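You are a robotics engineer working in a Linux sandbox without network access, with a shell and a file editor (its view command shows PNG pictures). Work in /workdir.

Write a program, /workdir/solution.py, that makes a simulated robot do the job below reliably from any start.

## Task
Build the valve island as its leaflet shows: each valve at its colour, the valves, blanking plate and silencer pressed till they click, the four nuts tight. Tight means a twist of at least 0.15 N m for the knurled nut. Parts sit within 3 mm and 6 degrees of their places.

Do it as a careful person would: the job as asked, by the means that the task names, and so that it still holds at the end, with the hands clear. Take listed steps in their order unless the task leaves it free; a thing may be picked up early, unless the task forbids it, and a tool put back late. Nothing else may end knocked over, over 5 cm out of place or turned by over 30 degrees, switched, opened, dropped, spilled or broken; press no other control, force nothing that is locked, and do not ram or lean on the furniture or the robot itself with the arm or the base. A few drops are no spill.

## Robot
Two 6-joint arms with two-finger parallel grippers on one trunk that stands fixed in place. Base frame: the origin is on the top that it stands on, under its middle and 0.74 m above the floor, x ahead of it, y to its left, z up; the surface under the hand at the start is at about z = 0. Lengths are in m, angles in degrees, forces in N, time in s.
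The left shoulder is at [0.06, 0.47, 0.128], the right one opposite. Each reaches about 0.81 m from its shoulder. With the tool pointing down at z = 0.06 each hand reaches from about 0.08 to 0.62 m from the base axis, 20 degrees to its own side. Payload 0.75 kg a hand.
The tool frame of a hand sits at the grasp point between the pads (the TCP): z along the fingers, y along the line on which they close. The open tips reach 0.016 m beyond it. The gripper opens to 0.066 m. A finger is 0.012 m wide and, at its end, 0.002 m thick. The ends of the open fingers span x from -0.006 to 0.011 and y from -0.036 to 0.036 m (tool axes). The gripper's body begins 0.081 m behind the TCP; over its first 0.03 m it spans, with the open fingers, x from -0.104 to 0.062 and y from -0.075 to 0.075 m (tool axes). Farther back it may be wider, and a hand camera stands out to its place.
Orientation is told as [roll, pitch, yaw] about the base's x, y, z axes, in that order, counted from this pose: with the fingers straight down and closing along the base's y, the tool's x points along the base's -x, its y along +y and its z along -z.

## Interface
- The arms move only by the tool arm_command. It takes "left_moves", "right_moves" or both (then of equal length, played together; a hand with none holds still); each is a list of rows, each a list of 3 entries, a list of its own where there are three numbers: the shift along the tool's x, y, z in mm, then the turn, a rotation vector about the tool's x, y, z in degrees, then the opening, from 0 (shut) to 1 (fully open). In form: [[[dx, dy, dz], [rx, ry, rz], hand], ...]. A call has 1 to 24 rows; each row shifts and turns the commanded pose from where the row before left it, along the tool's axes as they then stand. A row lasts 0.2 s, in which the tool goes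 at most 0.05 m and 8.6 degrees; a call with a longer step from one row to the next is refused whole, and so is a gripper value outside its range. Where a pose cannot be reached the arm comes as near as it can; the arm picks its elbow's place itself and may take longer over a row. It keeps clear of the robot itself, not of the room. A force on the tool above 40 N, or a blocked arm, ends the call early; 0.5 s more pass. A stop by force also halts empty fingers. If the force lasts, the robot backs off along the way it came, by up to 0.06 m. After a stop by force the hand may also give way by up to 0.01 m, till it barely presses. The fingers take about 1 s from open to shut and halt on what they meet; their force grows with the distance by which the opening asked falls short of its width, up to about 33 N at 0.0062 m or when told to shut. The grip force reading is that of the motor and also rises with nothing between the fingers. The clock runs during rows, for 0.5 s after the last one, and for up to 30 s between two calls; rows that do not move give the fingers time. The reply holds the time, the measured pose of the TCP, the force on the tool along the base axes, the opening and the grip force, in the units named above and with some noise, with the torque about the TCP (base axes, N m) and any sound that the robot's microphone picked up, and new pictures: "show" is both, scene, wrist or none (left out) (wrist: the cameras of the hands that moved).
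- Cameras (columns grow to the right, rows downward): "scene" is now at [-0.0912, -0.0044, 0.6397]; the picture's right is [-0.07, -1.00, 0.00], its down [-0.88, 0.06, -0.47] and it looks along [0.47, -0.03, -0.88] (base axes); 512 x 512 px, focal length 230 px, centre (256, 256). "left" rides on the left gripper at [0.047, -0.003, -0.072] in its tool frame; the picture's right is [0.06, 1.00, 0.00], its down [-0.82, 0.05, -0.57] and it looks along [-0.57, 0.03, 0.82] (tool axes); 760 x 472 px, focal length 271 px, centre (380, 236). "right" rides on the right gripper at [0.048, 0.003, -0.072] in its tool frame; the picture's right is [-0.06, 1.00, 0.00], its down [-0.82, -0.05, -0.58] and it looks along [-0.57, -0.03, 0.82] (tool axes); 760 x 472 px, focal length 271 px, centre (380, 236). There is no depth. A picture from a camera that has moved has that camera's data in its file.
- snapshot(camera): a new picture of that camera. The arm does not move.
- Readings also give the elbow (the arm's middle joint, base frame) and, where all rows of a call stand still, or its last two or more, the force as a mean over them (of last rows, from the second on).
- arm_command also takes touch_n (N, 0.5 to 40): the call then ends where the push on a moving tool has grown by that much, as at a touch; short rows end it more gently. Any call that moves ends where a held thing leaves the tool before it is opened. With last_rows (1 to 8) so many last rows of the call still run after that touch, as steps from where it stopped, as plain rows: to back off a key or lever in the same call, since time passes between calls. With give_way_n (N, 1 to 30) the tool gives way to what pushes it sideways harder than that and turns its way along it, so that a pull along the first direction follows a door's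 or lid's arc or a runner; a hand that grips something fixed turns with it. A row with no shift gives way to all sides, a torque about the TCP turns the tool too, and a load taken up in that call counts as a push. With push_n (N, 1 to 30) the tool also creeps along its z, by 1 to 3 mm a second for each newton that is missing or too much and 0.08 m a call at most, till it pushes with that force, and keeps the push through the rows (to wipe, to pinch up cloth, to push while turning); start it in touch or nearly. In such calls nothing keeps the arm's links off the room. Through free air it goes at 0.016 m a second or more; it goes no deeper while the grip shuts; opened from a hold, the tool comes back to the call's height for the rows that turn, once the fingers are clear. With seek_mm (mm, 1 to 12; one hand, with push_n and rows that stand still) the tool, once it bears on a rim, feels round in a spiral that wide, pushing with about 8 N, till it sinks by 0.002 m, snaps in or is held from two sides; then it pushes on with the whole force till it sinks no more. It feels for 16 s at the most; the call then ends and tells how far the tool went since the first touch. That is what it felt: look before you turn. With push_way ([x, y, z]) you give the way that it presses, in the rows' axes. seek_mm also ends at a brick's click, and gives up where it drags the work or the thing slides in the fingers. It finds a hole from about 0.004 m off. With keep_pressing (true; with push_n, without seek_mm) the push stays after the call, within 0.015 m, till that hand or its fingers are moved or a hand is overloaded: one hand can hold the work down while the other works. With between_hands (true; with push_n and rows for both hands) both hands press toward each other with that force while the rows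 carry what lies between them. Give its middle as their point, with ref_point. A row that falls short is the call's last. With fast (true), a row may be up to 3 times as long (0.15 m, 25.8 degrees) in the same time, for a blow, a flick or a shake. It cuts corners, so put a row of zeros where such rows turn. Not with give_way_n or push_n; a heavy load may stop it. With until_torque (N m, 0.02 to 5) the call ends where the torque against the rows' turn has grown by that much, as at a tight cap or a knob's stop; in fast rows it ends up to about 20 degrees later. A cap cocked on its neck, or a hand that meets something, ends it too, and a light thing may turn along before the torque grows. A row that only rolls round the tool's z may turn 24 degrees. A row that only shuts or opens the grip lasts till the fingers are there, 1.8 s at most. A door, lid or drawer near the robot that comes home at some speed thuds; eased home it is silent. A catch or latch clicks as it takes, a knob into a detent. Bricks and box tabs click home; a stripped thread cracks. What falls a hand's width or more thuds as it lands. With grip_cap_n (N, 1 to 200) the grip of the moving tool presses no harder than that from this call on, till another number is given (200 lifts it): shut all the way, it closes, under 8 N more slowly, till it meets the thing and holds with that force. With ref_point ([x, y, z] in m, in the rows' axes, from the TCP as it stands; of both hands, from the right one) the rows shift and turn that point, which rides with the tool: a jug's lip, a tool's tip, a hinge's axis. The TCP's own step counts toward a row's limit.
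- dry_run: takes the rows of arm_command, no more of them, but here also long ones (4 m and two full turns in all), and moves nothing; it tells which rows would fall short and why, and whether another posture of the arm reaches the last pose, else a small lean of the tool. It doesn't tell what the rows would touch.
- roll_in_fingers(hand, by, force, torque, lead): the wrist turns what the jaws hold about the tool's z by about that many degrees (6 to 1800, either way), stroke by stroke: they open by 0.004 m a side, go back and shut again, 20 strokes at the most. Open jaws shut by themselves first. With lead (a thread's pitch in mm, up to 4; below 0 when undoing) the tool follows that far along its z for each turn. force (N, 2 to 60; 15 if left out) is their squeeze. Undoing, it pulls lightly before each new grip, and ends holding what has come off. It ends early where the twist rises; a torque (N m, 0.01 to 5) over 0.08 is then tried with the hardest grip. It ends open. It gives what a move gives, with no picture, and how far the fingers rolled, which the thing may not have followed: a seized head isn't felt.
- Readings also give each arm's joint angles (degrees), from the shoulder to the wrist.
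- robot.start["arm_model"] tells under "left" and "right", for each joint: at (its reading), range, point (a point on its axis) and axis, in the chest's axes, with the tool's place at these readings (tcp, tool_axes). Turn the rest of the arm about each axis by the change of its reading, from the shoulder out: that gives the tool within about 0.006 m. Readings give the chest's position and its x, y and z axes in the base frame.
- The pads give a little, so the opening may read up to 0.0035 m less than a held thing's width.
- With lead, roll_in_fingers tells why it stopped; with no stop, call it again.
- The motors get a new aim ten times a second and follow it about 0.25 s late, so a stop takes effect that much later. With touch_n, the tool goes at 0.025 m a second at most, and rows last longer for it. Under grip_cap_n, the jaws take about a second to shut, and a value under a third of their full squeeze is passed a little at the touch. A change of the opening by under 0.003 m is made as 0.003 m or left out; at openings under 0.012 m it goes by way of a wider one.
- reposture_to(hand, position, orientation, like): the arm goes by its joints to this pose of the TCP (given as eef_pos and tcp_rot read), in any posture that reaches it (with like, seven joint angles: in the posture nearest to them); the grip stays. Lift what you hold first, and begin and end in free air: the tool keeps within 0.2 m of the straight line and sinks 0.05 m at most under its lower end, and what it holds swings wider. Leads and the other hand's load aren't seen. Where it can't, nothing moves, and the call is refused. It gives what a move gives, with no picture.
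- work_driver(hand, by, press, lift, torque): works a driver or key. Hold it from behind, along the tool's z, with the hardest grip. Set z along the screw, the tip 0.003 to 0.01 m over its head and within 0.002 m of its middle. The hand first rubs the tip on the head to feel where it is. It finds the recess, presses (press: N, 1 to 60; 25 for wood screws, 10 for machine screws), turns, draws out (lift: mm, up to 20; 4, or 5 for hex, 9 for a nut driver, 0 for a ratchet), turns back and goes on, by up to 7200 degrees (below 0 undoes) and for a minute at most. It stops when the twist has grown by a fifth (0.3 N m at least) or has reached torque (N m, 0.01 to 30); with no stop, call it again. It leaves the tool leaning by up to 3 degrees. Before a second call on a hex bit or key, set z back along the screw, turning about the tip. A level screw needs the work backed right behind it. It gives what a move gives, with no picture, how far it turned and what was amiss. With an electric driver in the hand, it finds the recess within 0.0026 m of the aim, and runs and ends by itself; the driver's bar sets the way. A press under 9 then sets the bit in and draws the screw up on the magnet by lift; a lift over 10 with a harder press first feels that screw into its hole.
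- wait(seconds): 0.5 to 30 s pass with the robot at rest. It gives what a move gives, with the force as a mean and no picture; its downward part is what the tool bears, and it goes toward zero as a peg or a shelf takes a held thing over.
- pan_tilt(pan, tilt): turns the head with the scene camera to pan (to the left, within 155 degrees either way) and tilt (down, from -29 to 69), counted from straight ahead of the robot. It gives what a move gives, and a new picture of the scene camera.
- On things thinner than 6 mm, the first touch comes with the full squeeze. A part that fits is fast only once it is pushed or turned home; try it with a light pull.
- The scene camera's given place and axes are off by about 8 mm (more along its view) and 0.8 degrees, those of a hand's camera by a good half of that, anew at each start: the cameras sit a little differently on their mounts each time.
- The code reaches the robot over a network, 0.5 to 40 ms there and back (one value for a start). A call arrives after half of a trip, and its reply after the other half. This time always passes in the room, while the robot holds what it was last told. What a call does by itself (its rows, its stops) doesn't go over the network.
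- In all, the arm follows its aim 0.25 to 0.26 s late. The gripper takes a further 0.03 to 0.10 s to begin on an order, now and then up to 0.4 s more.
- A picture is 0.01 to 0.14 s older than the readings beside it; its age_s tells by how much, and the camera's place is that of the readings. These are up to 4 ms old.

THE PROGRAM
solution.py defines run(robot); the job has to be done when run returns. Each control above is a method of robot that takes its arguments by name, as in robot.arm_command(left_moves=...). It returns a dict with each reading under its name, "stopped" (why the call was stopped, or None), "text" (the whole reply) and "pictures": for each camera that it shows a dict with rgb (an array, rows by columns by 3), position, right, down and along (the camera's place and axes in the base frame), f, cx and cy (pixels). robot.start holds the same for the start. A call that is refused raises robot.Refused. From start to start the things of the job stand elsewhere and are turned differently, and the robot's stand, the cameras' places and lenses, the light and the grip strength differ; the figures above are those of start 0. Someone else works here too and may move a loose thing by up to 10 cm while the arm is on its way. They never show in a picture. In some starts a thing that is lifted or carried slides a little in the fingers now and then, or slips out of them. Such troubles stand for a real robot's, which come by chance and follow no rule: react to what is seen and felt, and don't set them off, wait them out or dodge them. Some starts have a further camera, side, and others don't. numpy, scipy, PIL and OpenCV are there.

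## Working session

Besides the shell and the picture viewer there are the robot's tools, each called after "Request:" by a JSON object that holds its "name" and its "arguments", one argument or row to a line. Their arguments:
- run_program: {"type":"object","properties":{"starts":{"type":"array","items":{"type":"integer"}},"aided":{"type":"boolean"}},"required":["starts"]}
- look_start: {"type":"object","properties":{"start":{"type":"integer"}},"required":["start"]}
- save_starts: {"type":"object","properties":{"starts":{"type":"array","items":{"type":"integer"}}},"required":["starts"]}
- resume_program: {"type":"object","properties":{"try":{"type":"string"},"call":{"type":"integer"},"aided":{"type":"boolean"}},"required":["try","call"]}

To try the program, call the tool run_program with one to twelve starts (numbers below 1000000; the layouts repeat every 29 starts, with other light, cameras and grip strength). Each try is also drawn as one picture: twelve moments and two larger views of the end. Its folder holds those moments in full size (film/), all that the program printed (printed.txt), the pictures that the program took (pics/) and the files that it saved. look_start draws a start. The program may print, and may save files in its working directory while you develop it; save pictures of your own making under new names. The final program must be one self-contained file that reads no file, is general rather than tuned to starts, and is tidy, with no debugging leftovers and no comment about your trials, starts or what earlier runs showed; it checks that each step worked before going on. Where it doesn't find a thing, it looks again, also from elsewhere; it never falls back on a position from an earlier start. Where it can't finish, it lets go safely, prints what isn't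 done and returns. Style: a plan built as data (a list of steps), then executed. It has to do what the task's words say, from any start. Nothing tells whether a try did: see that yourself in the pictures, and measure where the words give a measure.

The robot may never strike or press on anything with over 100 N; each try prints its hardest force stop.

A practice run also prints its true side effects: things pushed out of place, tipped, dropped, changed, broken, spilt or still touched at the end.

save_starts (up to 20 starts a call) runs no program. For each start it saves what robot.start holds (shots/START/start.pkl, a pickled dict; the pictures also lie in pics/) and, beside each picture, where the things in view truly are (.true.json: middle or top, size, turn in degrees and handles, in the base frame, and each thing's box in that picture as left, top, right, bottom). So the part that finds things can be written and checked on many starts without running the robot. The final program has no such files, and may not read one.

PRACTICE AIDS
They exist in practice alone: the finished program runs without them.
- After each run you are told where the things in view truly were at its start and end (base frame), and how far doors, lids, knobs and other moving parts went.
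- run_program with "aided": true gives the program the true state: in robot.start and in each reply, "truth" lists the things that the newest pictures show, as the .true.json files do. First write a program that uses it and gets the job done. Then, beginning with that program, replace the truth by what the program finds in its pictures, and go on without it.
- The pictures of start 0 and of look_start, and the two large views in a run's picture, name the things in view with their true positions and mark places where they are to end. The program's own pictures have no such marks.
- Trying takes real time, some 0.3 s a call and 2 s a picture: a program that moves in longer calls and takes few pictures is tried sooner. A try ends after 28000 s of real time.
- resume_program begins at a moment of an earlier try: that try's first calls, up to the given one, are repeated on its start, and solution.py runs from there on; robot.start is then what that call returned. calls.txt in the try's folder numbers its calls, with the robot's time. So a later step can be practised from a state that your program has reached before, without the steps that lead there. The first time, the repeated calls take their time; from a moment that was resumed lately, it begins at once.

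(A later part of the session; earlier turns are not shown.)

View /workdir/runs/084_start162/film.png

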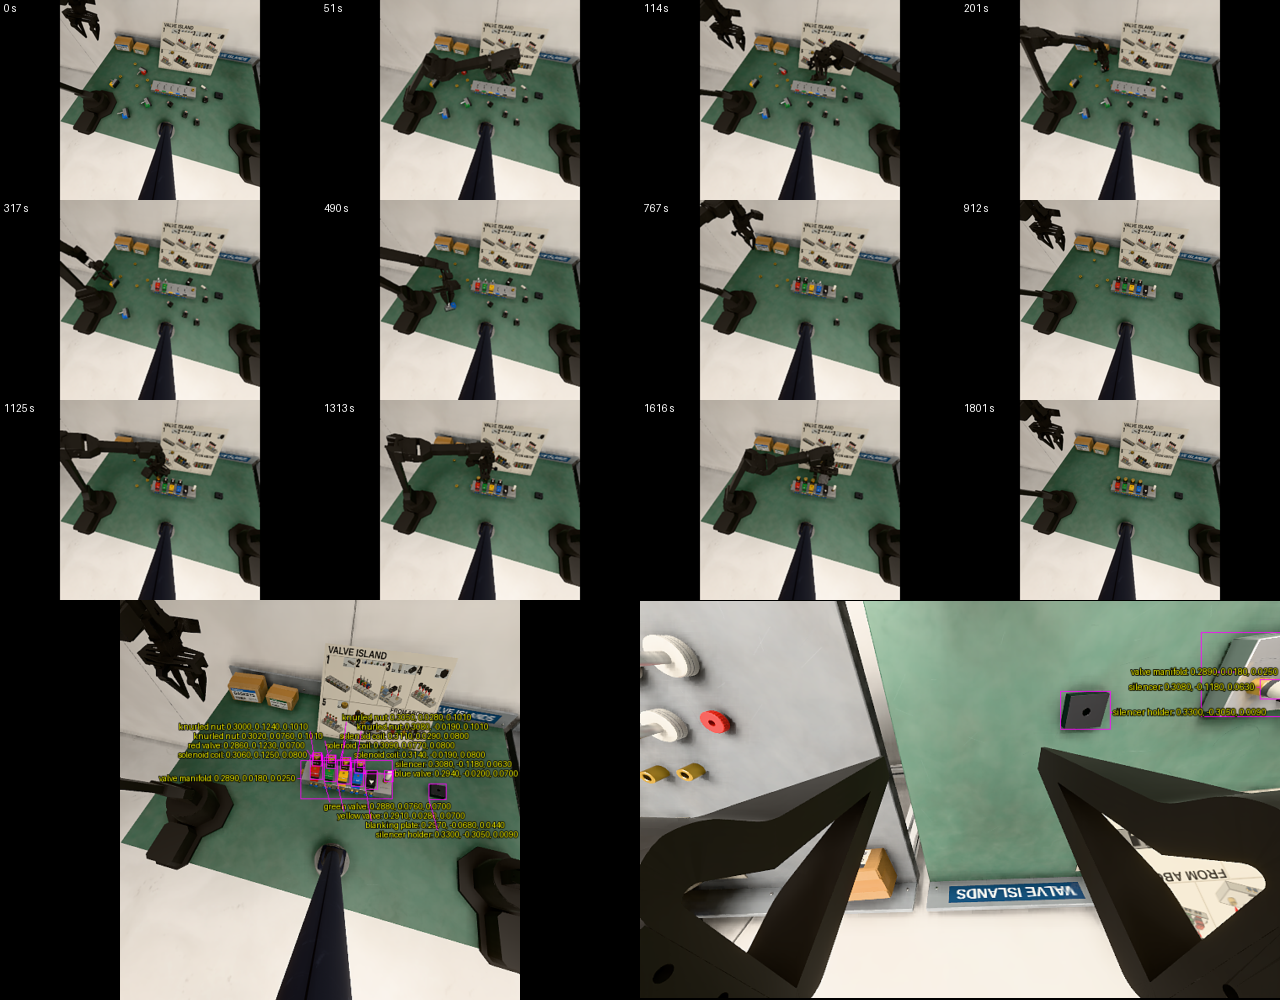

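```bash
cd /workdir && cmp solution.py runs/085_start170/solution.py && cmp solution.py runs/084_start155/solution.py && echo same; ls runs/085_start170; for d in runs/084_* runs/085_*; do echo "$d: $(cat $d/printed.txt | tr '\n' '|' | cut -c1-400)"; done; sed -n 1,480p solution.py
```

```text
same
calls.txt
film
film.png
pics
printed.txt
solution.py
runs/084_start155: green valve: the fingers don't hold the green valve as they should|
runs/084_start156: green coil: the right arm was stopped in row 4 (right hand): the held thing left the tool; the commanded pose is now the measured one|
runs/084_start157: silencer: no hand can get at the silencer|
runs/084_start158: 
runs/084_start159: blanking plate: the right arm was stopped in row 4 (right hand): the held thing left the tool; the commanded pose is now the measured one|
runs/084_start160: 
runs/084_start161: 
runs/084_start162: yellow valve: the fingers don't hold the yellow valve as they should|red nut: the left arm was stopped in row 5 (left hand): the held thing left the tool; the commanded pose is now the measured one|green nut: the fingers don't hold the nut as they should|
runs/085_start163: 
runs/085_start164: 
runs/085_start165: green valve: the left arm was stopped in row 5 (left hand): the held thing left the tool; the commanded pose is now the measured one|yellow valve: the fingers don't hold the yellow valve as they should|red coil: the fingers don't hold the coil as they should|
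runs/085_start166: 
runs/085_start167: 
runs/085_start168: 
runs/085_start169: yellow valve: no yellow valve is to be found|red nut: the manifold is no longer where it was|
runs/085_start170: 
"""Builds the valve island.

Lengths are in mm, forces in N, and poses are 4 x 4 matrices in the base frame. The parts are found by
drawing their shapes and comparing the drawings with the pictures. The manifold doubles as the gauge on
which each arm's joint offsets and camera mount are measured before the work begins.
"""
import functools
import itertools
import math
from collections import namedtuple

import cv2
import numpy as np
from scipy.optimize import least_squares
from scipy.spatial.transform import Rotation

cv2.setNumThreads(1)


# ---------------------------------------------------------------- poses

X, Y, Z = np.eye(3)


def rotation(vector):
    """The matrix of a rotation vector in radians."""
    return cv2.Rodrigues(np.array(vector, float))[0]


def turn(axis, degrees):
    """The pose that turns about an axis through the origin."""
    return pose(axes=rotation(np.asarray(axis) * math.radians(degrees)))


def pose(place=(0, 0, 0), axes=np.eye(3)):
    matrix = np.eye(4)
    matrix[:3, :3], matrix[:3, 3] = axes, place
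    return matrix


def inverse(matrix):
    return pose(-matrix[:3, :3].T @ matrix[:3, 3], matrix[:3, :3].T)


def apply(matrix, points):
    return np.asarray(points) @ matrix[:3, :3].T + matrix[:3, 3]


def as_pose(six):
    """The pose of a shift and a rotation vector."""
    return pose(six[:3], rotation(six[3:]))


def as_six(matrix):
    return np.r_[matrix[:3, 3], Rotation.from_matrix(matrix[:3, :3]).as_rotvec()]


def norm(vectors):
    return np.linalg.norm(vectors, axis=-1)


def unit(vectors):
    return vectors / (norm(vectors)[..., None] + 1e-12)


def angle(a, b):
    """The angle between two directions, in degrees."""
    return math.degrees(math.acos(np.clip(unit(a) @ unit(b), -1, 1)))


def lattice(radius, spacing, u, v):
    """Shifts along two directions that fill a square."""
    ticks = np.arange(-(radius // spacing), radius // spacing + 1) * spacing
    return np.array([a * u + b * v for a in ticks for b in ticks])


def apart(a, b, points):
    """How far the points of a thing lie apart at most between two of its poses."""
    return norm(apply(a, points) - apply(b, points)).max()


def heading(direction):
    return math.degrees(math.atan2(direction[1], direction[0]))


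# ---------------------------------------------------------------- the arms' kinematics

SHOULDER = {"left": pose([60, 470, 128]), "right": pose([60, -470, 128])}
JOINT_SIGNS = {"left": np.array([-1, 1, 1, -1, 1, -1]), "right": np.ones(6)}
UPPER_ARM, FOREARM, HAND = np.array([59.55, 0, 300]), 300.0, 200.0
TOOL_ON_FLANGE = np.array([[0, 0, 1.0], [0, 1, 0], [-1, 0, 0]])
FINGERS_DOWN = np.diag([-1.0, 1, -1])
JOINT_LIMITS = np.radians([[-165, -95, 22, -150, 12, -170], [165, 67, 170, 150, 123, 170]])


def chain(shoulder, joints):
    """The tool's pose, and the places of the elbow and the wrist."""
    waist = rotation(Z * joints[0])
    upper = waist @ rotation(Y * joints[1])
    fore = upper @ rotation(Y * (joints[2] - math.pi / 2))
    rolled = fore @ rotation(X * joints[3])
    hand = rolled @ rotation(Y * joints[4])
    elbow = upper @ UPPER_ARM
    wrist = elbow + fore[:, 0] * FOREARM
    tool = pose(wrist + hand[:, 0] * HAND, hand @ rotation(X * joints[5]) @ TOOL_ON_FLANGE)
    return shoulder @ tool, apply(shoulder, elbow), apply(shoulder, wrist)


def forward(shoulder, joints):
    return chain(shoulder, joints)[0]


def backward(shoulder, tools):
    """The joint angles, elbow up, for one pose of the tool or an array of them; nan beyond the reach."""
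    tools = inverse(shoulder) @ tools
    wrist = tools[..., :3, 3] - HAND * tools[..., :3, 2]
    upper, span = norm(UPPER_ARM), norm(wrist)
    span = np.where((span > 20) & (span < upper + FOREARM), span, np.nan)
    crook = math.atan2(UPPER_ARM[0], UPPER_ARM[2])
    waist = np.arctan2(wrist[..., 1], wrist[..., 0])
    lift = (np.arctan2(norm(wrist[..., :2]), wrist[..., 2]) - crook
            - np.arccos((upper ** 2 + span ** 2 - FOREARM ** 2) / (2 * upper * span)))
    elbow = math.pi + crook - np.arccos((upper ** 2 + FOREARM ** 2 - span ** 2) / (2 * upper * FOREARM))
    pitch = lift + elbow - math.pi / 2
    ahead = np.stack([np.cos(waist) * np.cos(pitch), np.sin(waist) * np.cos(pitch), -np.sin(pitch)], -1)
    left = np.stack([-np.sin(waist), np.cos(waist), 0 * waist], -1)
    m = np.stack([ahead, left, np.cross(ahead, left)], -2) @ tools[..., :3, :3] @ TOOL_ON_FLANGE.T
    return np.stack([waist, lift, elbow, np.arctan2(m[..., 1, 0], -m[..., 2, 0]),
                     np.arccos(np.clip(m[..., 0, 0], -1, 1)), np.arctan2(m[..., 0, 1], m[..., 0, 2])], -1)


def slack(joints):
    """How far the joint that is nearest to its limit is from it, in degrees; below zero where it can't be."""
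    room = np.minimum(joints - JOINT_LIMITS[0], JOINT_LIMITS[1] - joints).min(-1)
    return np.degrees(np.nan_to_num(room, nan=-1))


# ---------------------------------------------------------------- the shapes of the things

# A paint is the colour of a face that looks up and that of an upright one, which mirrors the mat.
MAT = np.array([70, 112, 90], np.float32)
PAINT = {
    "black": ((42, 40, 42), (20, 27, 24)), "hole": ((10, 12, 10), (10, 12, 10)),
    "silver": ((165, 165, 165), (70, 88, 78)), "steel": ((175, 175, 172), (140, 145, 140)),
    "grey": ((130, 130, 132), (85, 95, 90)), "collar": ((85, 85, 87), (55, 62, 58)),
    "white": ((215, 212, 200), (150, 160, 145)), "brass": ((200, 155, 55), (100, 90, 25)),
    "orange": ((235, 110, 55), (170, 85, 40)), "red": ((210, 45, 38), (135, 35, 28)),
    "green": ((45, 150, 62), (22, 100, 35)), "yellow": ((235, 180, 45), (160, 130, 25)),
    "blue": ((35, 105, 210), (18, 72, 135)), "card": ((150, 115, 68), (135, 105, 62)),
}
# Eight corners, the four lower ones first; a radius makes it an upright rod; exact: its edges are fitted.
Solid = namedtuple("Solid", "corners radius paint exact")
FACES = np.array([(0, 1, 2, 3), (4, 5, 6, 7), (0, 1, 5, 4), (1, 2, 6, 5), (2, 3, 7, 6), (3, 0, 4, 7)])
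EDGES = [(4, 5), (5, 6), (6, 7), (7, 4), (0, 1), (1, 2), (2, 3), (3, 0), (0, 4), (1, 5), (2, 6), (3, 7)]


def prism(outline, z, paint, exact=True, radius=0):
    return Solid(np.array([(x, y, level) for level in z for x, y in outline], float), radius, paint, exact)


def box(x, y, z, paint, exact=True, radius=0):
    return prism([(x[0], y[0]), (x[1], y[0]), (x[1], y[1]), (x[0], y[1])], z, paint, exact, radius)


def rod(x, y, radius, z, paint, exact=True):
    return box((x - radius, x + radius), (y - radius, y + radius), z, paint, exact, radius)


def decal(level):
    """The heights of a print on a face."""
    return level, level + 0.05


def moved(solids, where):
    return [solid._replace(corners=apply(where, solid.corners)) for solid in solids]


def hull(solid):
    """Sixteen points that span the solid."""
    if not solid.radius:
        return np.vstack([solid.corners] * 2)
    x, y, _ = solid.corners.mean(0)
    return np.array([(x + solid.radius * math.cos(a), y + solid.radius * math.sin(a), z)
                     for z in solid.corners[[0, 4], 2] for a in np.arange(8) * math.pi / 4])


class Shape:
    """Convex solids in a thing's own frame: they can be drawn, and give points along their edges."""

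    def __init__(self, solids, spacing=2.0):
        self.solids, self.spacing = solids, spacing
        corners = np.array([s.corners for s in solids])
        self.low, self.high = corners.min(1), corners.max(1)
        self.centres = corners.mean(1)
        self.middle = (self.low.min(0) + self.high.max(0)) / 2
        self.size = self.high.max(0) - self.low.min(0)
        faces = corners[:, FACES]
        normals = unit(np.cross(faces[:, :, 2] - faces[:, :, 0], faces[:, :, 3] - faces[:, :, 1]))
        self.normals = normals * np.sign((normals * (faces.mean(2) - self.centres[:, None])).sum(2))[..., None]
        self.levels = (self.normals * faces.mean(2)).sum(2)
        self.radii = np.array([s.radius for s in solids], float)
        self.paints = np.array([PAINT[s.paint] for s in solids], np.float32)
        self.bulky = self.high[:, 2] - self.low[:, 2] > 0.5
        self.hulls = np.array([hull(s) for s, bulky in zip(solids, self.bulky) if bulky])
        self.corners = self.hulls.reshape(-1, 3)
        rows = [row for index, s in enumerate(solids) if s.exact for row in self._edges_of(index, s)]
        self.edges = np.array(rows).reshape(-1, 7)

    def _edges_of(self, index, solid):
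        if solid.radius:
            count = max(8, round(2 * math.pi * solid.radius / self.spacing))
            for z in (self.high[index, 2], self.low[index, 2])[:1 + int(self.bulky[index])]:
                for a in np.arange(count) * 2 * math.pi / count:
                    out = np.array([math.cos(a), math.sin(a), 0])
                    yield (*(np.r_[self.centres[index, :2], z] + solid.radius * out), -out[1], out[0], 0, index)
            return
        for i, j in EDGES[:12 if self.bulky[index] else 4]:
            a, b = solid.corners[[i, j]]
            count = int(norm(b - a) / self.spacing)
            for share in np.linspace(0, 1, count + 1)[1:-1]:
                yield (*(a + (b - a) * share), *unit(b - a), index)

    def outline(self, eye):
        """Rows of point, tangent and solid along all edges, with the rods' outlines as seen from the eye."""
        rows = [self.edges]
        for index in np.flatnonzero((self.radii > 0) & self.bulky):
            toward, radius = (eye - self.centres[index])[:2], self.radii[index]
            if self.solids[index].exact and norm(toward) > 1.5 * radius:
                for sign in (-1, 1):
                    a = math.atan2(toward[1], toward[0]) + sign * math.acos(radius / norm(toward))
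                    x, y = self.centres[index, :2] + radius * np.array([math.cos(a), math.sin(a)])
                    heights = np.arange(self.low[index, 2] + 1, self.high[index, 2] - 0.9, self.spacing)
                    rows += [[(x, y, z, 0, 0, 1, index)] for z in heights]
        return np.vstack(rows)

    def hit(self, eye, rays):
        """For each ray: how far along it the shape begins (inf if nowhere), the solid there and its normal."""
        toward = (rays @ self.normals.reshape(-1, 3).T).reshape(len(rays), -1, 6).astype(np.float32)
        toward[np.abs(toward) < 1e-9] = 1e-9
        reach = (self.levels - self.normals @ eye).astype(np.float32) / toward
        entries = np.where(toward < 0, reach, -np.inf)
        face = entries.argmax(2)
        enter, leave = entries.max(2), np.where(toward > 0, reach, np.inf).min(2)
        round_ = np.flatnonzero(self.radii)
        if len(round_):
            offset = eye[:2] - self.centres[round_, :2]
            a, b = (rays[:, :2] ** 2).sum(1)[:, None] + 1e-12, rays[:, :2] @ offset.T
            root = b * b - a * ((offset ** 2).sum(1) - self.radii[round_] ** 2)
            half = np.sqrt(np.maximum(root, 0))
            near = np.where(root > 0, (-b - half) / a, np.inf)
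            face[:, round_] = np.where(near > enter[:, round_], 6, face[:, round_])
            enter[:, round_] = np.maximum(enter[:, round_], near)
            leave[:, round_] = np.minimum(leave[:, round_], (-b + half) / a)
        enter[(enter >= leave) | (enter <= 0)] = np.inf
        solid = enter.argmin(1)
        every = np.arange(len(rays))
        depth, face = enter[every, solid], face[every, solid]
        normal = self.normals[solid, face % 6]
        wall = (face == 6) & np.isfinite(depth)
        normal[wall] = unit((eye + rays[wall] * depth[wall, None] - self.centres[solid[wall]]) * [1, 1, 0])
        return depth, solid, normal

    def clearance(self, points):
        """How far each point is from the rods, and from the boxes round the other solids."""
        gaps = np.maximum(self.low[self.bulky] - points[:, None], points[:, None] - self.high[self.bulky])
        rods = self.bulky & (self.radii > 0)
        gaps[:, rods[self.bulky], 0] = norm(points[:, None, :2] - self.centres[rods, :2]) - self.radii[rods]
        gaps[:, rods[self.bulky], 1] = -1e3
        return (norm(np.maximum(gaps, 0)) + np.minimum(gaps.max(2), 0)).min(1)


TOP = 34.0  # the manifold's top above the table
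STATIONS = {"red": -110, "green": -62, "yellow": -14, "blue": 34, "black": 82}
PORT = np.array([132, 8, 49.5])
PIN_HEIGHT, STEM_Y, BODY_TOP, STEM_TOP, COIL_HEIGHT = 10.0, 14.0, 32.0, 72.0, 28.0
PINS = [(0, -20), (7, 20)]  # from the middle of a station
ARROW = [(-8.3, -11.8), (8.3, -11.8), (0.05, -25.3), (-0.05, -25.3)]  # printed on the blanking plate
VALVES = [f"{paint} valve" for paint in ("red", "green", "yellow", "blue")]


def manifold_shape():
    solids = [box((-154.2, 154.2), (-41.5, 41.5), (0, TOP), "silver"),
              box((-165, -154), (-8, 8), (9, 25), "brass", False),
              rod(*PORT[:2], 9.4, (TOP, PORT[2]), "brass"), rod(*PORT[:2], 4.5, decal(PORT[2]), "hole", False)]
    for paint, x in STATIONS.items():
        solids += [box((x - 14, x + 14), (-41.5, -32.8), decal(TOP), paint),
                   box((x - 16, x + 16), (-49, -41.5), (11, 23), "collar", False)]
        solids += [rod(x - 4, y, 3, decal(TOP), "hole") for y in (-9, 0, 9)]
        solids += [rod(x + dx, y, 3, (TOP, TOP + PIN_HEIGHT), "steel", False) for dx, y in PINS]
    return Shape(solids, 4.0)


def valve_shape(paint):
    return Shape([box((-14.9, 14.9), (-30, 30), (0, 11.5), "black"),
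                  box((-14.9, 14.9), (-30, 30), (11.5, 31.5), "silver"),
                  box((-15.1, 15.1), (-30.1, -19.5), (13, 30.5), paint, False),
                  box((-14, 14), (-29.7, -2.6), (31.5, 41), paint), rod(0, -16.1, 3.9, decal(41.8), "brass"),
                  rod(0, STEM_Y, 4.35, (31.5, 60), "steel"), rod(0, STEM_Y, 3.9, (60, STEM_TOP), "steel")], 1.5)


def leaflet_shape(length):
    """The leaning sheet, as strips so that the boxes round them follow it, and its stand."""
    strips = [box((-210, 210), (0, 2), (low, min(low + 35, length)), "white") for low in range(0, length, 35)]
    return Shape(moved(strips, turn(X, -27)) + [box((-210, 210), (9, 0.64 * length), (0, 15), "white", False)], 8.0)


def cartons_shape():
    """The two labelled cartons at the back of the bench, likewise as strips."""
    solids = []
    for front, yaw, (depth, width, height) in ((0, -76, 0), -3, (91, 121, 47)), ((6, 87.5, 0), 4, (100, 140, 65)):
        ticks = np.linspace(-width / 2, width / 2, 5)
        strips = [box((0, depth), span, (0, height), "card") for span in zip(ticks, ticks[1:])]
        label = box((-0.1, 0), (-0.38 * width, 0.38 * width), (0.25 * height, 0.75 * height), "white", False)
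        solids += moved([*strips, label], pose(front) @ turn(Z, yaw))
    return Shape(solids, 4.0)


SHAPES = {
    "manifold": manifold_shape(),
    **{kind: valve_shape(kind.split()[0]) for kind in VALVES},
    "blanking plate": Shape([box((-14.8, 14.8), (-29.9, 29.9), (0, 19.3), "black"),
                             *(rod(x, y, 3.2, decal(-0.05), "hole") for x, y in PINS),
                             prism(ARROW, decal(20.6), "white")], 1.5),
    "silencer": Shape([rod(0, 0, 3.7, (0.5, 14.5), "collar"), rod(0, 0, 8.8, (14.5, 21.8), "collar"),
                       rod(0, 0, 8.6, (21.8, 53.3), "white")], 1.5),
    "coil": Shape([box((-13.9, 13.9), (-13.9, 13.9), (0, COIL_HEIGHT), "black"),
                   rod(0, 0, 5.05, decal(COIL_HEIGHT), "hole"), rod(0, 0, 5.05, decal(-0.05), "hole"),
                   box((-8.3, 8.3), (13.9, 25.7), (5, 24.5), "grey"), rod(0, 19.9, 2.8, decal(25.5), "orange")], 1.5),
    "nut": Shape([rod(0, 0, 11.25, (3.5, 13.9), "brass"), rod(0, 0, 8, (0, 3.5), "brass", False),
                  rod(0, 0, 4.1, decal(14), "hole"), rod(0, 0, 4.1, decal(-0.05), "hole")], 1.0),
    "holder": Shape([box((-25, 25), (-22.4, 22.4), (0, 18), "black"), rod(0, 0, 4.6, decal(18), "hole")]),
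    "leaflet": leaflet_shape(297), "leaflet's foot": leaflet_shape(35), "cartons": cartons_shape(),
    "wall": Shape([box((125, 300), (-1300, 500), (0, 800), "white")], 100.0),  # in the cartons' frame
}
FEET = [((-15, 0), 55), ((60, 470), 108), ((60, -470), 108)]  # where the robot stands on the mat
ROUND = ("nut", "silencer")
MARKED = ("coil", "blanking plate")  # only a lamp or an arrow tells which of their sides is up
# For each kind of loose thing, the directions in its own frame that may point up: the usual ones, the others.
UPS = {
    **{kind: ([Z, X, -X], [Y, -Y, np.array([0, 35, -40])]) for kind in VALVES},
    "blanking plate": ([Z], [-Z, X, -X, Y, -Y]), "coil": ([Z], [-Z, X, -X, Y]),
    "silencer": ([Y], [-Z]), "nut": ([Z], [-Z, Y]), "holder": ([Z], []),
}


def resting(kind, up):
    """The pose in which the thing lies on the table with that side up and its middle over the origin."""
    shape, axis = SHAPES[kind], np.cross(up, Z)
    turned = turn(unit(axis) if norm(axis) > 1e-6 else X, angle(up, Z))
    middle = apply(turned, shape.middle)
    return pose([-middle[0], -middle[1], -apply(turned, shape.corners)[:, 2].min()]) @ turned


@functools.cache
def island_shape(mounted):
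    """The manifold with the parts of these steps on it."""
    parts = [solid for step in mounted for solid in moved(SHAPES[step.kind].solids, pose(step.seat))]
    return Shape(SHAPES["manifold"].solids + parts, 4.0)


def fingers_shape(gap):
    """The two fingers in the tool's frame: a wedge each, and its bulky root."""
    solids = []
    for s in (-1, 1):
        y = s * gap / 2
        wedge = [(18.8, y + s * 3.8, -39.4), (-20.5, y + s * 3.5, -39.4), (-20.5, y + s * 20.5, -39.4),
                 (18.8, y + s * 20.8, -39.4), (7.3, y - s * 0.6, 15.5), (-2.8, y - s * 0.6, 15.9),
                 (-2.8, y + s * 0.4, 15.9), (7.3, y + s * 0.4, 15.5)]
        solids += [Solid(np.array(wedge), 0, "black", True),
                   box((-30, 29), sorted((y + s * 2.5, y + s * 25)), (-70, -38), "black", False)]
    return Shape(solids, 1.5)


# ---------------------------------------------------------------- seeing

Body = namedtuple("Body", "shape pose")
Edges = namedtuple("Edges", "points tangents change")  # in a body's own frame
Fit = namedtuple("Fit", "pose quality count sharpness")


class View:
    """A picture with its camera's pose. The fingers, if they show, hide what lies behind them."""

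    def __init__(self, picture, camera, fingers=None):
        self.rgb, self.f = picture["rgb"], picture["f"]
        self.centre = np.array([picture["cx"], picture["cy"]]) - 0.5
        self.camera, self.hiding = camera, [fingers] if fingers else []

    @property
    def eye(self):
        return self.camera[:3, 3]

    def pixels(self, points):
        local = apply(inverse(self.camera), points)
        return local[..., :2] / np.maximum(local[..., 2:], 1) * self.f + self.centre

    def rays(self, pixels):
        flat = (np.asarray(pixels, float) - self.centre) / self.f
        return np.concatenate([flat, np.ones_like(flat[..., :1])], -1) @ self.camera[:3, :3].T

    def looks_down_on(self, point):
        return angle(self.eye - point, Z) < 48

    def shows(self, pixels, margin=2):
        return ((pixels > margin) & (pixels < np.array(self.rgb.shape[1::-1]) - 1 - margin)).all(-1)

    def cover(self, bodies, margin=0):
        """The part of the picture that the bodies take up, with a margin in pixels."""
        mask = np.zeros(self.rgb.shape[:2], np.uint8)
        for shape, where in bodies:
            for corners in apply(where, shape.hulls):
                ahead = (corners - self.eye) @ self.camera[:3, 2] > 5
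                if ahead.sum() > 2:
                    outline = np.clip(self.pixels(corners[ahead]), -5000, 5000).round().astype(np.int32)
                    cv2.fillConvexPoly(mask, cv2.convexHull(outline), 1)
        return cv2.dilate(mask, np.ones((2 * margin + 1, 2 * margin + 1)))

    def covers(self, bodies, pixels, margin=0):
        return cv2.remap(self.cover(bodies, margin), pixels.astype(np.float32), None, cv2.INTER_NEAREST) > 0

    def colours(self, pixels, blur=0.0):
        image = self.rgb.astype(np.float32)
        if blur > 0.4:
            image = cv2.GaussianBlur(image, (0, 0), blur)
        return cv2.remap(image, pixels.astype(np.float32), None, cv2.INTER_CUBIC, borderMode=cv2.BORDER_REPLICATE)


def told_camera(picture):
    axes = Rotation.from_matrix(np.array([picture["right"], picture["down"], picture["along"]]).T).as_matrix()
    return pose(np.array(picture["position"]) * 1000, axes)


def draw(bodies, eye, rays):
    """For each ray: the body that it meets first (-1 for the mat), the solid in it, and the colour there."""
    nearest = np.full(len(rays), np.inf)
    body, solid, colour = np.full(len(rays), -1), np.zeros(len(rays), int), np.tile(MAT, (len(rays), 1))
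    for index, (shape, where) in enumerate(bodies):
        origin, local = apply(inverse(where), eye), rays @ where[:3, :3]
        near = np.flatnonzero(norm(np.cross(shape.middle - origin, unit(local))) < norm(shape.size) / 2)
        if len(near):
            depth, solids, normals = shape.hit(origin, local[near])
            first = depth < nearest[near]
            near, solids = near[first], solids[first]
            up = np.clip(normals[first] @ where[2, :3], 0, 1)[:, None]
            nearest[near], body[near], solid[near] = depth[first], index, solids
            colour[near] = shape.paints[solids, 0] * up + shape.paints[solids, 1] * (1 - up)
    return body, solid, colour


def contrast(rgb):
    """Brightness and two hues, each counted from the mat's."""
    def measures(colour):
        total = colour.sum(-1) + 30
        return np.stack([np.log(total), 2.5 * (colour[..., 0] - colour[..., 1]) / total,
                         2.5 * (colour[..., 2] - colour[..., 1]) / total], -1)
    return np.clip(measures(np.maximum(rgb, 0)) - measures(MAT), -1.2, 1.2).astype(np.float32)


def mat_colour(colours):
    """The mat's colour among these: the commonest of the greenish ones."""
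    share = colours[:, 1] / np.maximum(colours[:, [0, 2]].mean(1) + 5, 1)
    greenish = colours[(share > 1.08) & (share < 2.2) & (colours[:, 1] > 30)]
    return np.maximum(np.median(greenish if len(greenish) > 20 else colours, 0), 5)


def search(view, shape, poses, radius, others=(), cells=36, rim=3, weights=(1, 1, 1)):
    """Slides a drawing of the shape in each pose over the table; gives (likeness, pose), the best first."""
    middle = np.mean([apply(p, shape.middle) for p in poses], 0)
    distance = norm(middle - view.eye)
    step = max(norm(shape.size) / cells, 0.7 * distance / view.f)
    corners = np.vstack([apply(p, shape.corners) for p in poses]) - view.eye
    cast = view.eye + corners * (middle[2] - view.eye[2]) / np.minimum(corners[:, 2:], -1)
    inner, slide = min(math.ceil(np.abs(cast - middle).max() / step) + rim, 2 * cells), math.ceil(radius / step)
    ticks = np.arange(-inner - slide, inner + slide + 1) * step
    grid = middle + ticks[None, :, None] * X + ticks[:, None, None] * Y
    pixels, rays = view.pixels(grid), grid - view.eye
    zoom = step * view.f / distance
    colours = view.colours(pixels, 0.4 * zoom)
    clear = view.shows(pixels) & ~view.covers(view.hiding, pixels, 4)
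    if clear.sum() < 100:
```

```bash
cd /workdir && sed -n 1395,1800p solution.py
```

```text
        Gives that arm, or None if there is no room.
        """
        bodies, choices = self.bodies(), []
        for arm, yaw, lean, distance in itertools.product(arms, range(0, 360, 30), (0, 15, 30, 45, 55), (205, 245)):
            tool = viewing(point, tool_axes(yaw, lean, heading(point - arm.shoulder[:3, 3])), distance)
            joints, eye = arm.reach(tool), (tool @ arm.mount)[:3, 3]
            if joints is not None:
                stale = sum(norm(eye - earlier) < 45 and norm(point - aim) < 20 for earlier, aim in self.looks)
                cost = angle(eye - point, Z) + distance / 4 + 4 * norm(joints - arm.joints) + 25 * stale
                choices.append((cost, arm, joints, eye))
        for _, arm, joints, eye in sorted(choices, key=lambda choice: choice[0]):
            if clearance(arm_balls(arm, joints, FULL_GAP), bodies) > 25:
                self.looks.append((eye, point))
                arm.opening = FULL_GAP
                self.go(arm, joints)
                return arm
        return None


# ---------------------------------------------------------------- choosing grips

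PAD, TIPS = np.array([0, 0, 11.5]), np.array([2.2, 0, 15.7])  # in the tool's frame: where the fingers hold, and end
TAKING_LEAN, PUTTING_LEAN = 47, 68  # how far the hand may lean to take a thing from the table, and to put it down
OPEN = np.array([300, 0, 0])  # where both hands reach well
# For each kind: where the fingertips may hold it, the direction in which they close, its width there,
# what that hold costs beside the best, and whether it is steady enough for mounting.
HOLDS = {
    **{kind: [((0, 0, 22), X, 30, 0, True), ((0, STEM_Y, 48), Y, 9, 3, False), ((0, 0, 20), Y, 60, 6, False),
              ((0, -14, 20.5), Z, 41, 6, False)] for kind in VALVES},
    "blanking plate": [((0, 0, 13), X, 30, 0, True), ((0, 0, 10), Z, 20, 3, False), ((0, 0, 10), Y, 60, 6, True)],
    "coil": [((0, 0, 16), X, 28, 0, True), ((0, 6, 15), Y, 40, 3, False), ((0, -8, 14), Z, 28, 4, False)],
    "silencer": [((0, 0, 36), X, 18, 0, True)],
    "nut": [((0, 0, 9.5), X, 23, 0, True), ((0, 0, 6), X, 23, 2, False), ((0, 0, 7), Z, 14, 4, False)],
}
Grip = namedtuple("Grip", "number pose width cost steady")  # the pose is the tool's, in the thing's frame
Way = namedtuple("Way", "cost arm grip start stop")  # poses of the thing; no stop where it goes to its seat


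@functools.cache
def grips(kind):
    result = []
    for point, closing, width, cost, steady in HOLDS[kind]:
        first = np.roll(closing, 1)
        for y, degrees in itertools.product((closing, -closing), range(0, 360, 15)):
            z = apply(turn(closing, degrees), first)
            axes = np.array([np.cross(y, z), y, z]).T
            tool, balls = pose(point - axes @ PAD, axes), hand_balls(min(width + 10, FULL_GAP))
            if (SHAPES[kind].clearance(apply(tool, balls[:, :3])) - balls[:, 3]).min() > 1:
                result.append(Grip(len(result), tool, width, cost, steady))
    return result


def equivalents(kind, where):
    """The poses that can't be told from this one."""
    if kind not in ROUND:
        return [where]
    if abs(where[2, 2]) > 0.9:
        return [where @ turn(Z, yaw) for yaw in range(0, 360, 20)]
    x = unit(np.cross(Z, where[:3, 2]))
    return [pose(where[:3, 3], np.array([x, np.cross(where[:3, 2], x), where[:3, 2]]).T)]


def nearest_equivalent(kind, where, like):
    """The pose that can't be told from this one and is turned most nearly as the other is."""
    if kind not in ROUND:
        return where
    return where @ turn(Z, heading(where[:3, :3].T @ like[:3, 0]))


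def gap_to_feet(arm, tools):
    """How far the hand in these poses is from the room round the arm's foot and the mast's that it is kept out of."""
    balls = np.array([(0, s * y, z, r) for s in (-1, 1) for y, z, r in ((56, -100, 30), (47, -60, 24), (30, 10, 3))]
                     + [(47, 0, -80, 18), (-80, 0, -108, 30), (0, 0, -145, 48), (0, 0, -215, 48)])
    x, y, z = np.moveaxis(tools[..., :3, :3] @ balls[:, :3].T + tools[..., :3, 3:], -2, 0)
    beside = np.minimum(np.hypot(x - arm.shoulder[0, 3], y - arm.shoulder[1, 3]) - 114, np.hypot(x, y) - 54)
    return (np.hypot(np.maximum(beside, 0), np.maximum(z - 85, 0)) - balls[:, 3]).min(-1)


def strain(arm, tools, lift=25.0, most_lean=PUTTING_LEAN):
    """What it costs the arm to take each of these poses and one a little higher: inf where it can't."""
    lean = np.degrees(np.arccos(np.clip(-tools[..., 2, 2], -1, 1)))
    room = np.minimum(slack(backward(arm.shoulder, tools)), slack(backward(arm.shoulder, pose(Z * lift) @ tools)))
    usable = (room > 0) & (lean < most_lean) & (np.abs(tools[..., 2, 1]) < 0.25)
    hemmed = (np.maximum(15 - gap_to_feet(arm, tools), 0) / 3.5) ** 2
    failed = sum((norm((tools - tool)[..., :3, 3]) < 80) * (norm((tools - tool)[..., :3, :3]).max(-1) < 0.3)
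                 for tool in arm.failures)
    stretched = np.maximum(12 - room, 0) / 4 + np.maximum(3.5 - room, 0) ** 2
    cost = (lean / 25) ** 2 + lean / 15 + stretched + hemmed + 8 * failed ** 2
    return np.where(usable, cost, np.inf)


def room_for(arm, tool, opening, bodies):
    """How near the hand comes to anything at this pose and on its last stretch to it."""
    joints = [backward(arm.shoulder, tool @ pose(-Z * back)) for back in (0, 15, 35)]
    balls = [arm_balls(arm, q, opening) for q in joints if not np.isnan(q).any()]
    return clearance(np.vstack(balls), bodies, table=1.0) if balls else -1


def best_opening(arm, tool, width, bodies):
    """The widest opening up to 12 mm a side that keeps clear of the bodies, or None."""
    for spare, needed in ((24, 4), (16, 3), (10, 2), (6, 1.5)):
        opening = min(width + spare, FULL_GAP)
        if room_for(arm, tool, opening, bodies) > needed:
            return opening
    return None


def ways_to_hold(arms, kind, poses, bodies, lift=25.0, lean=TAKING_LEAN):
    """For each arm and grip that work at one of these poses of a thing: the cost and the cheapest such pose."""
    ways, options = {}, grips(kind)
    tools = np.array(poses)[:, None] @ np.array([grip.pose for grip in options])
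    for arm in arms:
        costs = strain(arm, tools, lift, lean)
        for number, grip in enumerate(options):
            for index in np.argsort(costs[:, number])[:8]:
                if np.isinf(costs[index, number]):
                    break
                opening = best_opening(arm, tools[index, number], grip.width, bodies)
                if opening:
                    tight = (min(grip.width + 24, FULL_GAP) - opening) / 12
                    ways[arm, number] = costs[index, number] + grip.cost + tight, poses[index]
                    break
    return ways


def free_spots(kind, bodies):
    """Places in front of the robot where the thing can be put down with room round it."""
    spots = np.array([(x, y, 10.0) for x in range(70, 460, 25) for y in range(-350, 351, 25)])
    distance = np.min([shape.clearance(apply(inverse(where), spots)) for shape, where in bodies], 0)
    need = norm(SHAPES[kind].size[:2]) / 2 + 12
    return spots[distance > need] * [1, 1, 0], np.maximum(need + 30 - distance[distance > need], 0) / 15


def stopover(kind, starts, ends, up, toward, bodies):
    """The cheapest way to put the thing down with that side up, where one of the ends can take it; else None."""
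    options = grips(kind)
    spots, cramped = free_spots(kind, bodies)
    rests = np.array([turn(Z, yaw) @ resting(kind, up) for yaw in range(0, 360, 20)])
    poses = np.array([pose(spot) for spot in spots])[:, None] @ rests
    begin = next(iter(starts.values()))[1][:3, 3]
    detour = (norm(spots - begin) + 0.7 * norm(spots - toward)) / 150 + cramped

    def cheapest(ways, lean):
        keys = [key for key in sorted(ways, key=lambda key: ways[key][0])
                if (rests @ options[key[1]].pose)[:, 2, 2].min() < -math.cos(math.radians(lean))][:24]
        costs = [strain(arm, poses @ options[number].pose, 25, lean) + ways[arm, number][0] for arm, number in keys]
        return keys, np.array(costs).reshape(len(keys), *poses.shape[:2])

    def first_clear(keys, costs, where):
        """The cheapest arm and grip that have room at this pose, and their cost."""
        for index in np.argsort(costs)[:6]:
            arm, number = keys[index]
            opening = min(options[number].width + 16, FULL_GAP)
            if np.isfinite(costs[index]) and room_for(arm, where @ options[number].pose, opening, bodies) > 3:
                return keys[index], costs[index]
        return None, np.inf

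    put_keys, put = cheapest(starts, PUTTING_LEAN)
    take_keys, take = cheapest(ends if put_keys else {}, TAKING_LEAN)
    if not put_keys or (ends and not take_keys):
        return None
    total = put.min(0) + (take.min(0) if ends else 0) + detour[:, None]
    best, least = None, np.inf
    for flat in np.argsort(total, None)[:600]:
        i, j = np.unravel_index(flat, total.shape)
        if total[i, j] >= least - 3:
            break
        key, cost = first_clear(put_keys, put[:, i, j], poses[i, j])
        cost += detour[i] + (first_clear(take_keys, take[:, i, j], poses[i, j])[1] if key and ends else 0)
        if cost < least:
            best, least = Way(cost, key[0], options[key[1]], starts[key][1], poses[i, j]), cost
    return best


def way_out(arms, thing, bodies):
    """The cheapest way to pinch a thing across its middle, however it lies, and slide it into the open; else None."""
    corners, ways = apply(thing.pose, thing.body.shape.corners), []

    def room(shift):
        balls = [np.c_[corners + share * shift, np.zeros(len(corners))] for share in (0.25, 0.5, 1)]
        return sum(min(clearance(each, bodies, np.inf), 25) for each in balls) - norm(thing.middle + shift - OPEN) / 10

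    slide = pose(max((rotation(Z * a) @ X * 45 for a in np.radians(range(0, 360, 20))), key=room))
    for arm, yaw, lean in itertools.product(arms, range(0, 360, 15), range(-45, 46, 15)):
        axes = tool_axes(yaw, lean, yaw)
        tool, width = pose(thing.middle - axes @ PAD, axes), 2 * np.abs((corners - thing.middle) @ axes[:, 1]).max()
        cost = strain(arm, np.array([tool, slide @ tool])).sum() + width / 5
        if cost < np.inf and width < 58 and all(best_opening(arm, at, width, bodies) for at in (tool, slide @ tool)):
            grip = Grip(None, inverse(thing.pose) @ tool, width, 0, False)
            ways.append(Way(cost, arm, grip, thing.pose, slide @ thing.pose))
    return min(ways, key=lambda way: way.cost, default=None)


# ---------------------------------------------------------------- the work

class Fitter(Cell):
    """Fetches the parts, turning them over and passing them on by way of the table where need be."""

    def seats(self, step):
        return equivalents(step.kind, self.manifold @ pose(step.seat))

    def next_move(self, step):
        """The part to take for a step, and the way to move it: to its seat, or else to a better place for that."""
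        kind, options, moves = step.kind, grips(step.kind), []
        ends = ways_to_hold(self.arms, kind, self.seats(step), self.bodies(), step.depth + 12, step.lean)
        ends = {key: way for key, way in ends.items() if options[key[1]].steady}
        if not ends:
            raise Trouble("no hand can reach the seat")
        starts = {thing: ways_to_hold(self.arms, kind, equivalents(kind, thing.pose), self.bodies(but=thing))
                  for thing in self.loose if thing.kind == kind}
        starts = {thing: ways for thing, ways in starts.items() if ways}
        for thing, ways in starts.items():
            for (arm, number), (cost, where) in ways.items():
                if (arm, number) in ends:
                    cost += ends[arm, number][0] - options[number].cost
                    moves.append((thing, Way(cost, arm, options[number], where, None)))
        toward, (usual, odd) = apply(self.manifold, step.seat), UPS[kind]
        upright = [pose([250, 0, 0]) @ turn(Z, yaw) @ resting(kind, usual[0]) for yaw in range(0, 360, 20)]
        turners = ways_to_hold(self.arms, kind, upright, [], lean=PUTTING_LEAN)
        detours = [(usual[:1], ends, 3), (usual, turners, 25), (odd, turners, 35), (usual + odd, {}, 60)]
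        for ups, takers, bother in detours:
            if all(way.cost > bother + 9 for _, way in moves):
                for (thing, ways), up in itertools.product(starts.items(), ups):
                    way = stopover(kind, ways, takers, up, toward, self.bodies(but=thing))
                    moves += [(thing, way._replace(cost=way.cost + bother))] if way else []
        return min(moves, key=lambda move: move[1].cost, default=(None, None))

    def fetch(self, step):
        """Gets a part into a hand that can put it on its seat; gives that arm."""
        for count in range(16):
            if all(thing.kind != step.kind for thing in self.loose):
                self.look_for(step.kind)
            thing, way = self.next_move(step)
            thing = thing or min((each for each in self.loose if each.kind == step.kind), key=lambda each: each.quality)
            if not thing.quality:
                self.inspect(thing.middle, [way.arm] if way else self.arms)
                thing.visits += 1
                self.loose = [each for each in self.loose if each.quality or each.visits < 3]
                continue
            self.last_place = thing.middle
            if not way:
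                self.draw_out(thing)
                continue
            thing = self.approach(thing, way)
            if thing and self.close_on(thing, way):
                self.lift()
                if way.stop is None:
                    return way.arm
                self.put_down(way.arm, way.stop)
            elif count > 4:
                way.arm.failures.append(way.start @ way.grip.pose)
        raise Trouble("the part doesn't get any nearer")

    def look_for(self, kind):
        """Seeks a missing part with the head's camera, then with the hands' cameras all over the mat."""
        view = self.overview()
        self.survey(view)
        likely = [each.middle for each in self.loose if each.kind == kind] + patches(view, self.bodies(), 1100, False)
        places = [np.array([x, y, 0.0]) for x in range(-10, 640, 128) for y in range(-525, 526, 150)]
        places = [p for p in places if clearance(np.array([[*p[:2], 10, 0]]), self.surroundings()) > 0]
        places.sort(key=lambda place: norm(place - self.last_place))
        for place in likely + places:
            self.inspect(place, [min(self.arms, key=lambda arm: norm(place - arm.shoulder[:3, 3]))], fine=True)
            if any(thing.kind == kind and thing.quality for thing in self.loose):
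                return
        raise Trouble(f"no {kind} is to be found")

    def hover(self, arm, tool, backs):
        """Goes to a pose behind this one of the tool, as far back as the arm can."""
        for back, rise in backs:
            joints = arm.reach(pose(Z * rise) @ tool @ pose(-Z * back))
            if joints is not None and clearance(arm_balls(arm, joints, arm.opening), self.bodies()) > 4:
                return self.go(arm, joints)
        arm.failures.append(tool)
        raise Trouble("there is no room to come near")

    def approach(self, thing, way):
        """Looks at the part from close by; gives it as now seen, or None if the way no longer suits it."""
        way.arm.opening = FULL_GAP
        self.hover(way.arm, way.start @ way.grip.pose, [(65, 0), (45, 25), (45, 0), (20, 25), (0, 25)])
        self.notice(way.arm.view(), thing.middle)
        for seen in self.loose:
            if seen.kind == thing.kind and seen.quality and norm(seen.middle - thing.middle) < 20:
                seen.pose = nearest_equivalent(seen.kind, seen.pose, way.start)
                tool = seen.pose @ way.grip.pose
                if (norm(as_six(inverse(way.start) @ seen.pose)[3:]) < 0.4
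                        and np.isfinite(strain(way.arm, tool, 20, TAKING_LEAN + 5))
                        and best_opening(way.arm, tool, way.grip.width, self.bodies(but=seen))):
                    return seen
        return None

    def close_on(self, thing, way):
        """Grips the part, unless a last look shows that it lies otherwise by now; tells whether it did."""
        arm, grip = way.arm, way.grip
        arm.opening = best_opening(arm, thing.pose @ grip.pose, grip.width, self.bodies(but=thing))
        arm.glide(arm.backed_off(thing.pose @ grip.pose, [(22, 0), (12, 12), (0, 18)]))
        before = thing.pose
        self.sharpen(arm.view(), thing, 4)
        if thing.quality < 0.4 or angle(thing.pose[:3, 2], before[:3, 2]) > 30:
            thing.quality = 0
            arm.rise(40)
            return False
        thing.pose = nearest_equivalent(thing.kind, thing.pose, before)
        tool = thing.pose @ grip.pose
        arm.glide(pose(Z * 4) @ tool)
        arm.alight(tool, 0.9)
        arm.grip(0)
        self.loose.remove(thing)
        self.holder, self.held = arm, Thing(thing.kind, inverse(arm.tool) @ thing.pose)
        self.grip, self.width = grip, grip.width
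        return True

    def lift(self):
        self.check_grip()
        self.learn_held(self.holder.view())
        self.holder.rise(25)
        self.check_grip()

    def draw_out(self, thing):
        """Slides a part into the open that can't be taken where it lies."""
        way = way_out(self.arms, thing, self.bodies(but=thing))
        if not way:
            raise Trouble(f"no hand can get at the {thing.kind}")
        thing = self.approach(thing, way)
        if thing and self.close_on(thing, way):
            slide = way.stop @ inverse(way.start)
            way.arm.glide(pose(Z * 2) @ slide @ way.arm.tool)
            way.arm.lower(4)
            self.let_go()
            self.loose.append(Thing(thing.kind, slide @ thing.pose))

    def check_grip(self):
        if not -4 < self.holder.gap - self.width < 3:
            raise Trouble(f"the fingers don't hold the {self.held.kind} as they should")

    def learn_held(self, view):
        """Measures how the part lies in the fingers while it still rests on the table."""
        tool, held = self.holder.tool, self.held
        shape, where = held.body.shape, tool @ held.pose
        edges, shifts = visible_edges(view, Body(shape, where), []), lattice(5, 0.7, X, Y)
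        turns = [0] if held.kind == "nut" else range(-8, 9, 2)
        where = sweep(view, where, edges, pose(apply(tool, PAD)), shifts, Z, turns)
        seen = fit(view, Body(shape, where), [1.5, 1.5, 0.7, 0.7, 0.7, 2], (5, 3, 2), self.bodies())
        if seen.quality < 0.35:
            raise Trouble(f"the {held.kind} can't be made out in the fingers")
        held.pose, self.traced = inverse(tool) @ seen.pose, trace(view, Body(shape, seen.pose))

    def look_at_held(self, view):
        """Follows the part if it has slid in the fingers."""
        tool, held = self.holder.tool, self.held
        shape, where, axes = held.body.shape, tool @ held.pose, tool[:3, :3]
        seen = fit(view, Body(shape, where), [1, 0.3, 1, 0.5, 1.5, 0.5], (3, 2), axes=axes, traced=self.traced)
        if seen.quality < 0.8:
            where = sweep(view, where, self.traced, tool @ pose(PAD), lattice(10, 1, X, Z), Y, range(-24, 25, 3))
            slid = fit(view, Body(shape, where), [1.5, 0.5, 1.5, 2, 3, 2], (4, 3, 2), axes=axes, traced=self.traced)
            if slid.quality > seen.quality + 0.07:
                seen = slid
        if seen.quality < 0.45:
            raise Trouble(f"the {held.kind} can't be made out in the fingers")
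        held.pose = inverse(tool) @ seen.pose

    def carry(self, where, least):
        """Takes the held part through free air to some way above a pose: at least that far."""
        tool = self.holder.backed_off(where @ inverse(self.held.pose), [(0, least + more) for more in (12, 8, 4, 0)])
        self.go(self.holder, self.holder.joints_for(tool), 15)
        self.check_grip()

    def put_down(self, arm, where):
        self.carry(where, 8)
        self.look_at_held(arm.view())
        tool = where @ inverse(self.held.pose)
        arm.glide(pose(Z * 6) @ tool)
        arm.lower(11)
        thing = Thing(self.held.kind, pose((arm.tool - tool)[:3, 3] * [1, 1, 0]) @ where, 0.5)
        self.let_go()
        self.loose.append(thing)

    def set_aside(self):
        """Stands the held part on a free place on the table, by feel."""
        arm, held, bodies = self.holder, self.held, self.bodies()

        def lowest():
            return apply(arm.tool @ held.pose, held.body.shape.corners)[:, 2].min()

        if lowest() > 8:
            if clearance(arm_balls(arm, arm.joints, arm.gap, held.body), bodies) < 8:
                arm.rise(45)
            starts = {(arm, self.grip.number): (0, arm.tool @ held.pose)}
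            ups = itertools.chain(*UPS[held.kind])
            ways = (stopover(held.kind, starts, {}, up, arm.tool[:3, 3], bodies) for up in ups)
            way = next(filter(None, ways), None)
            if way:
                self.go(arm, arm.joints_for(pose(Z * 20) @ way.stop @ self.grip.pose), 15)
        arm.lower(lowest() + 7)
        self.let_go()

    def free_hands(self):
        """Puts down what is held, and lifts the hands away from things."""
        for arm in self.arms:
            arm.relax()
        if self.held:
            self.holder.grip(0)
            if self.holder.gap > 3:
                self.set_aside()
        self.held = None
```

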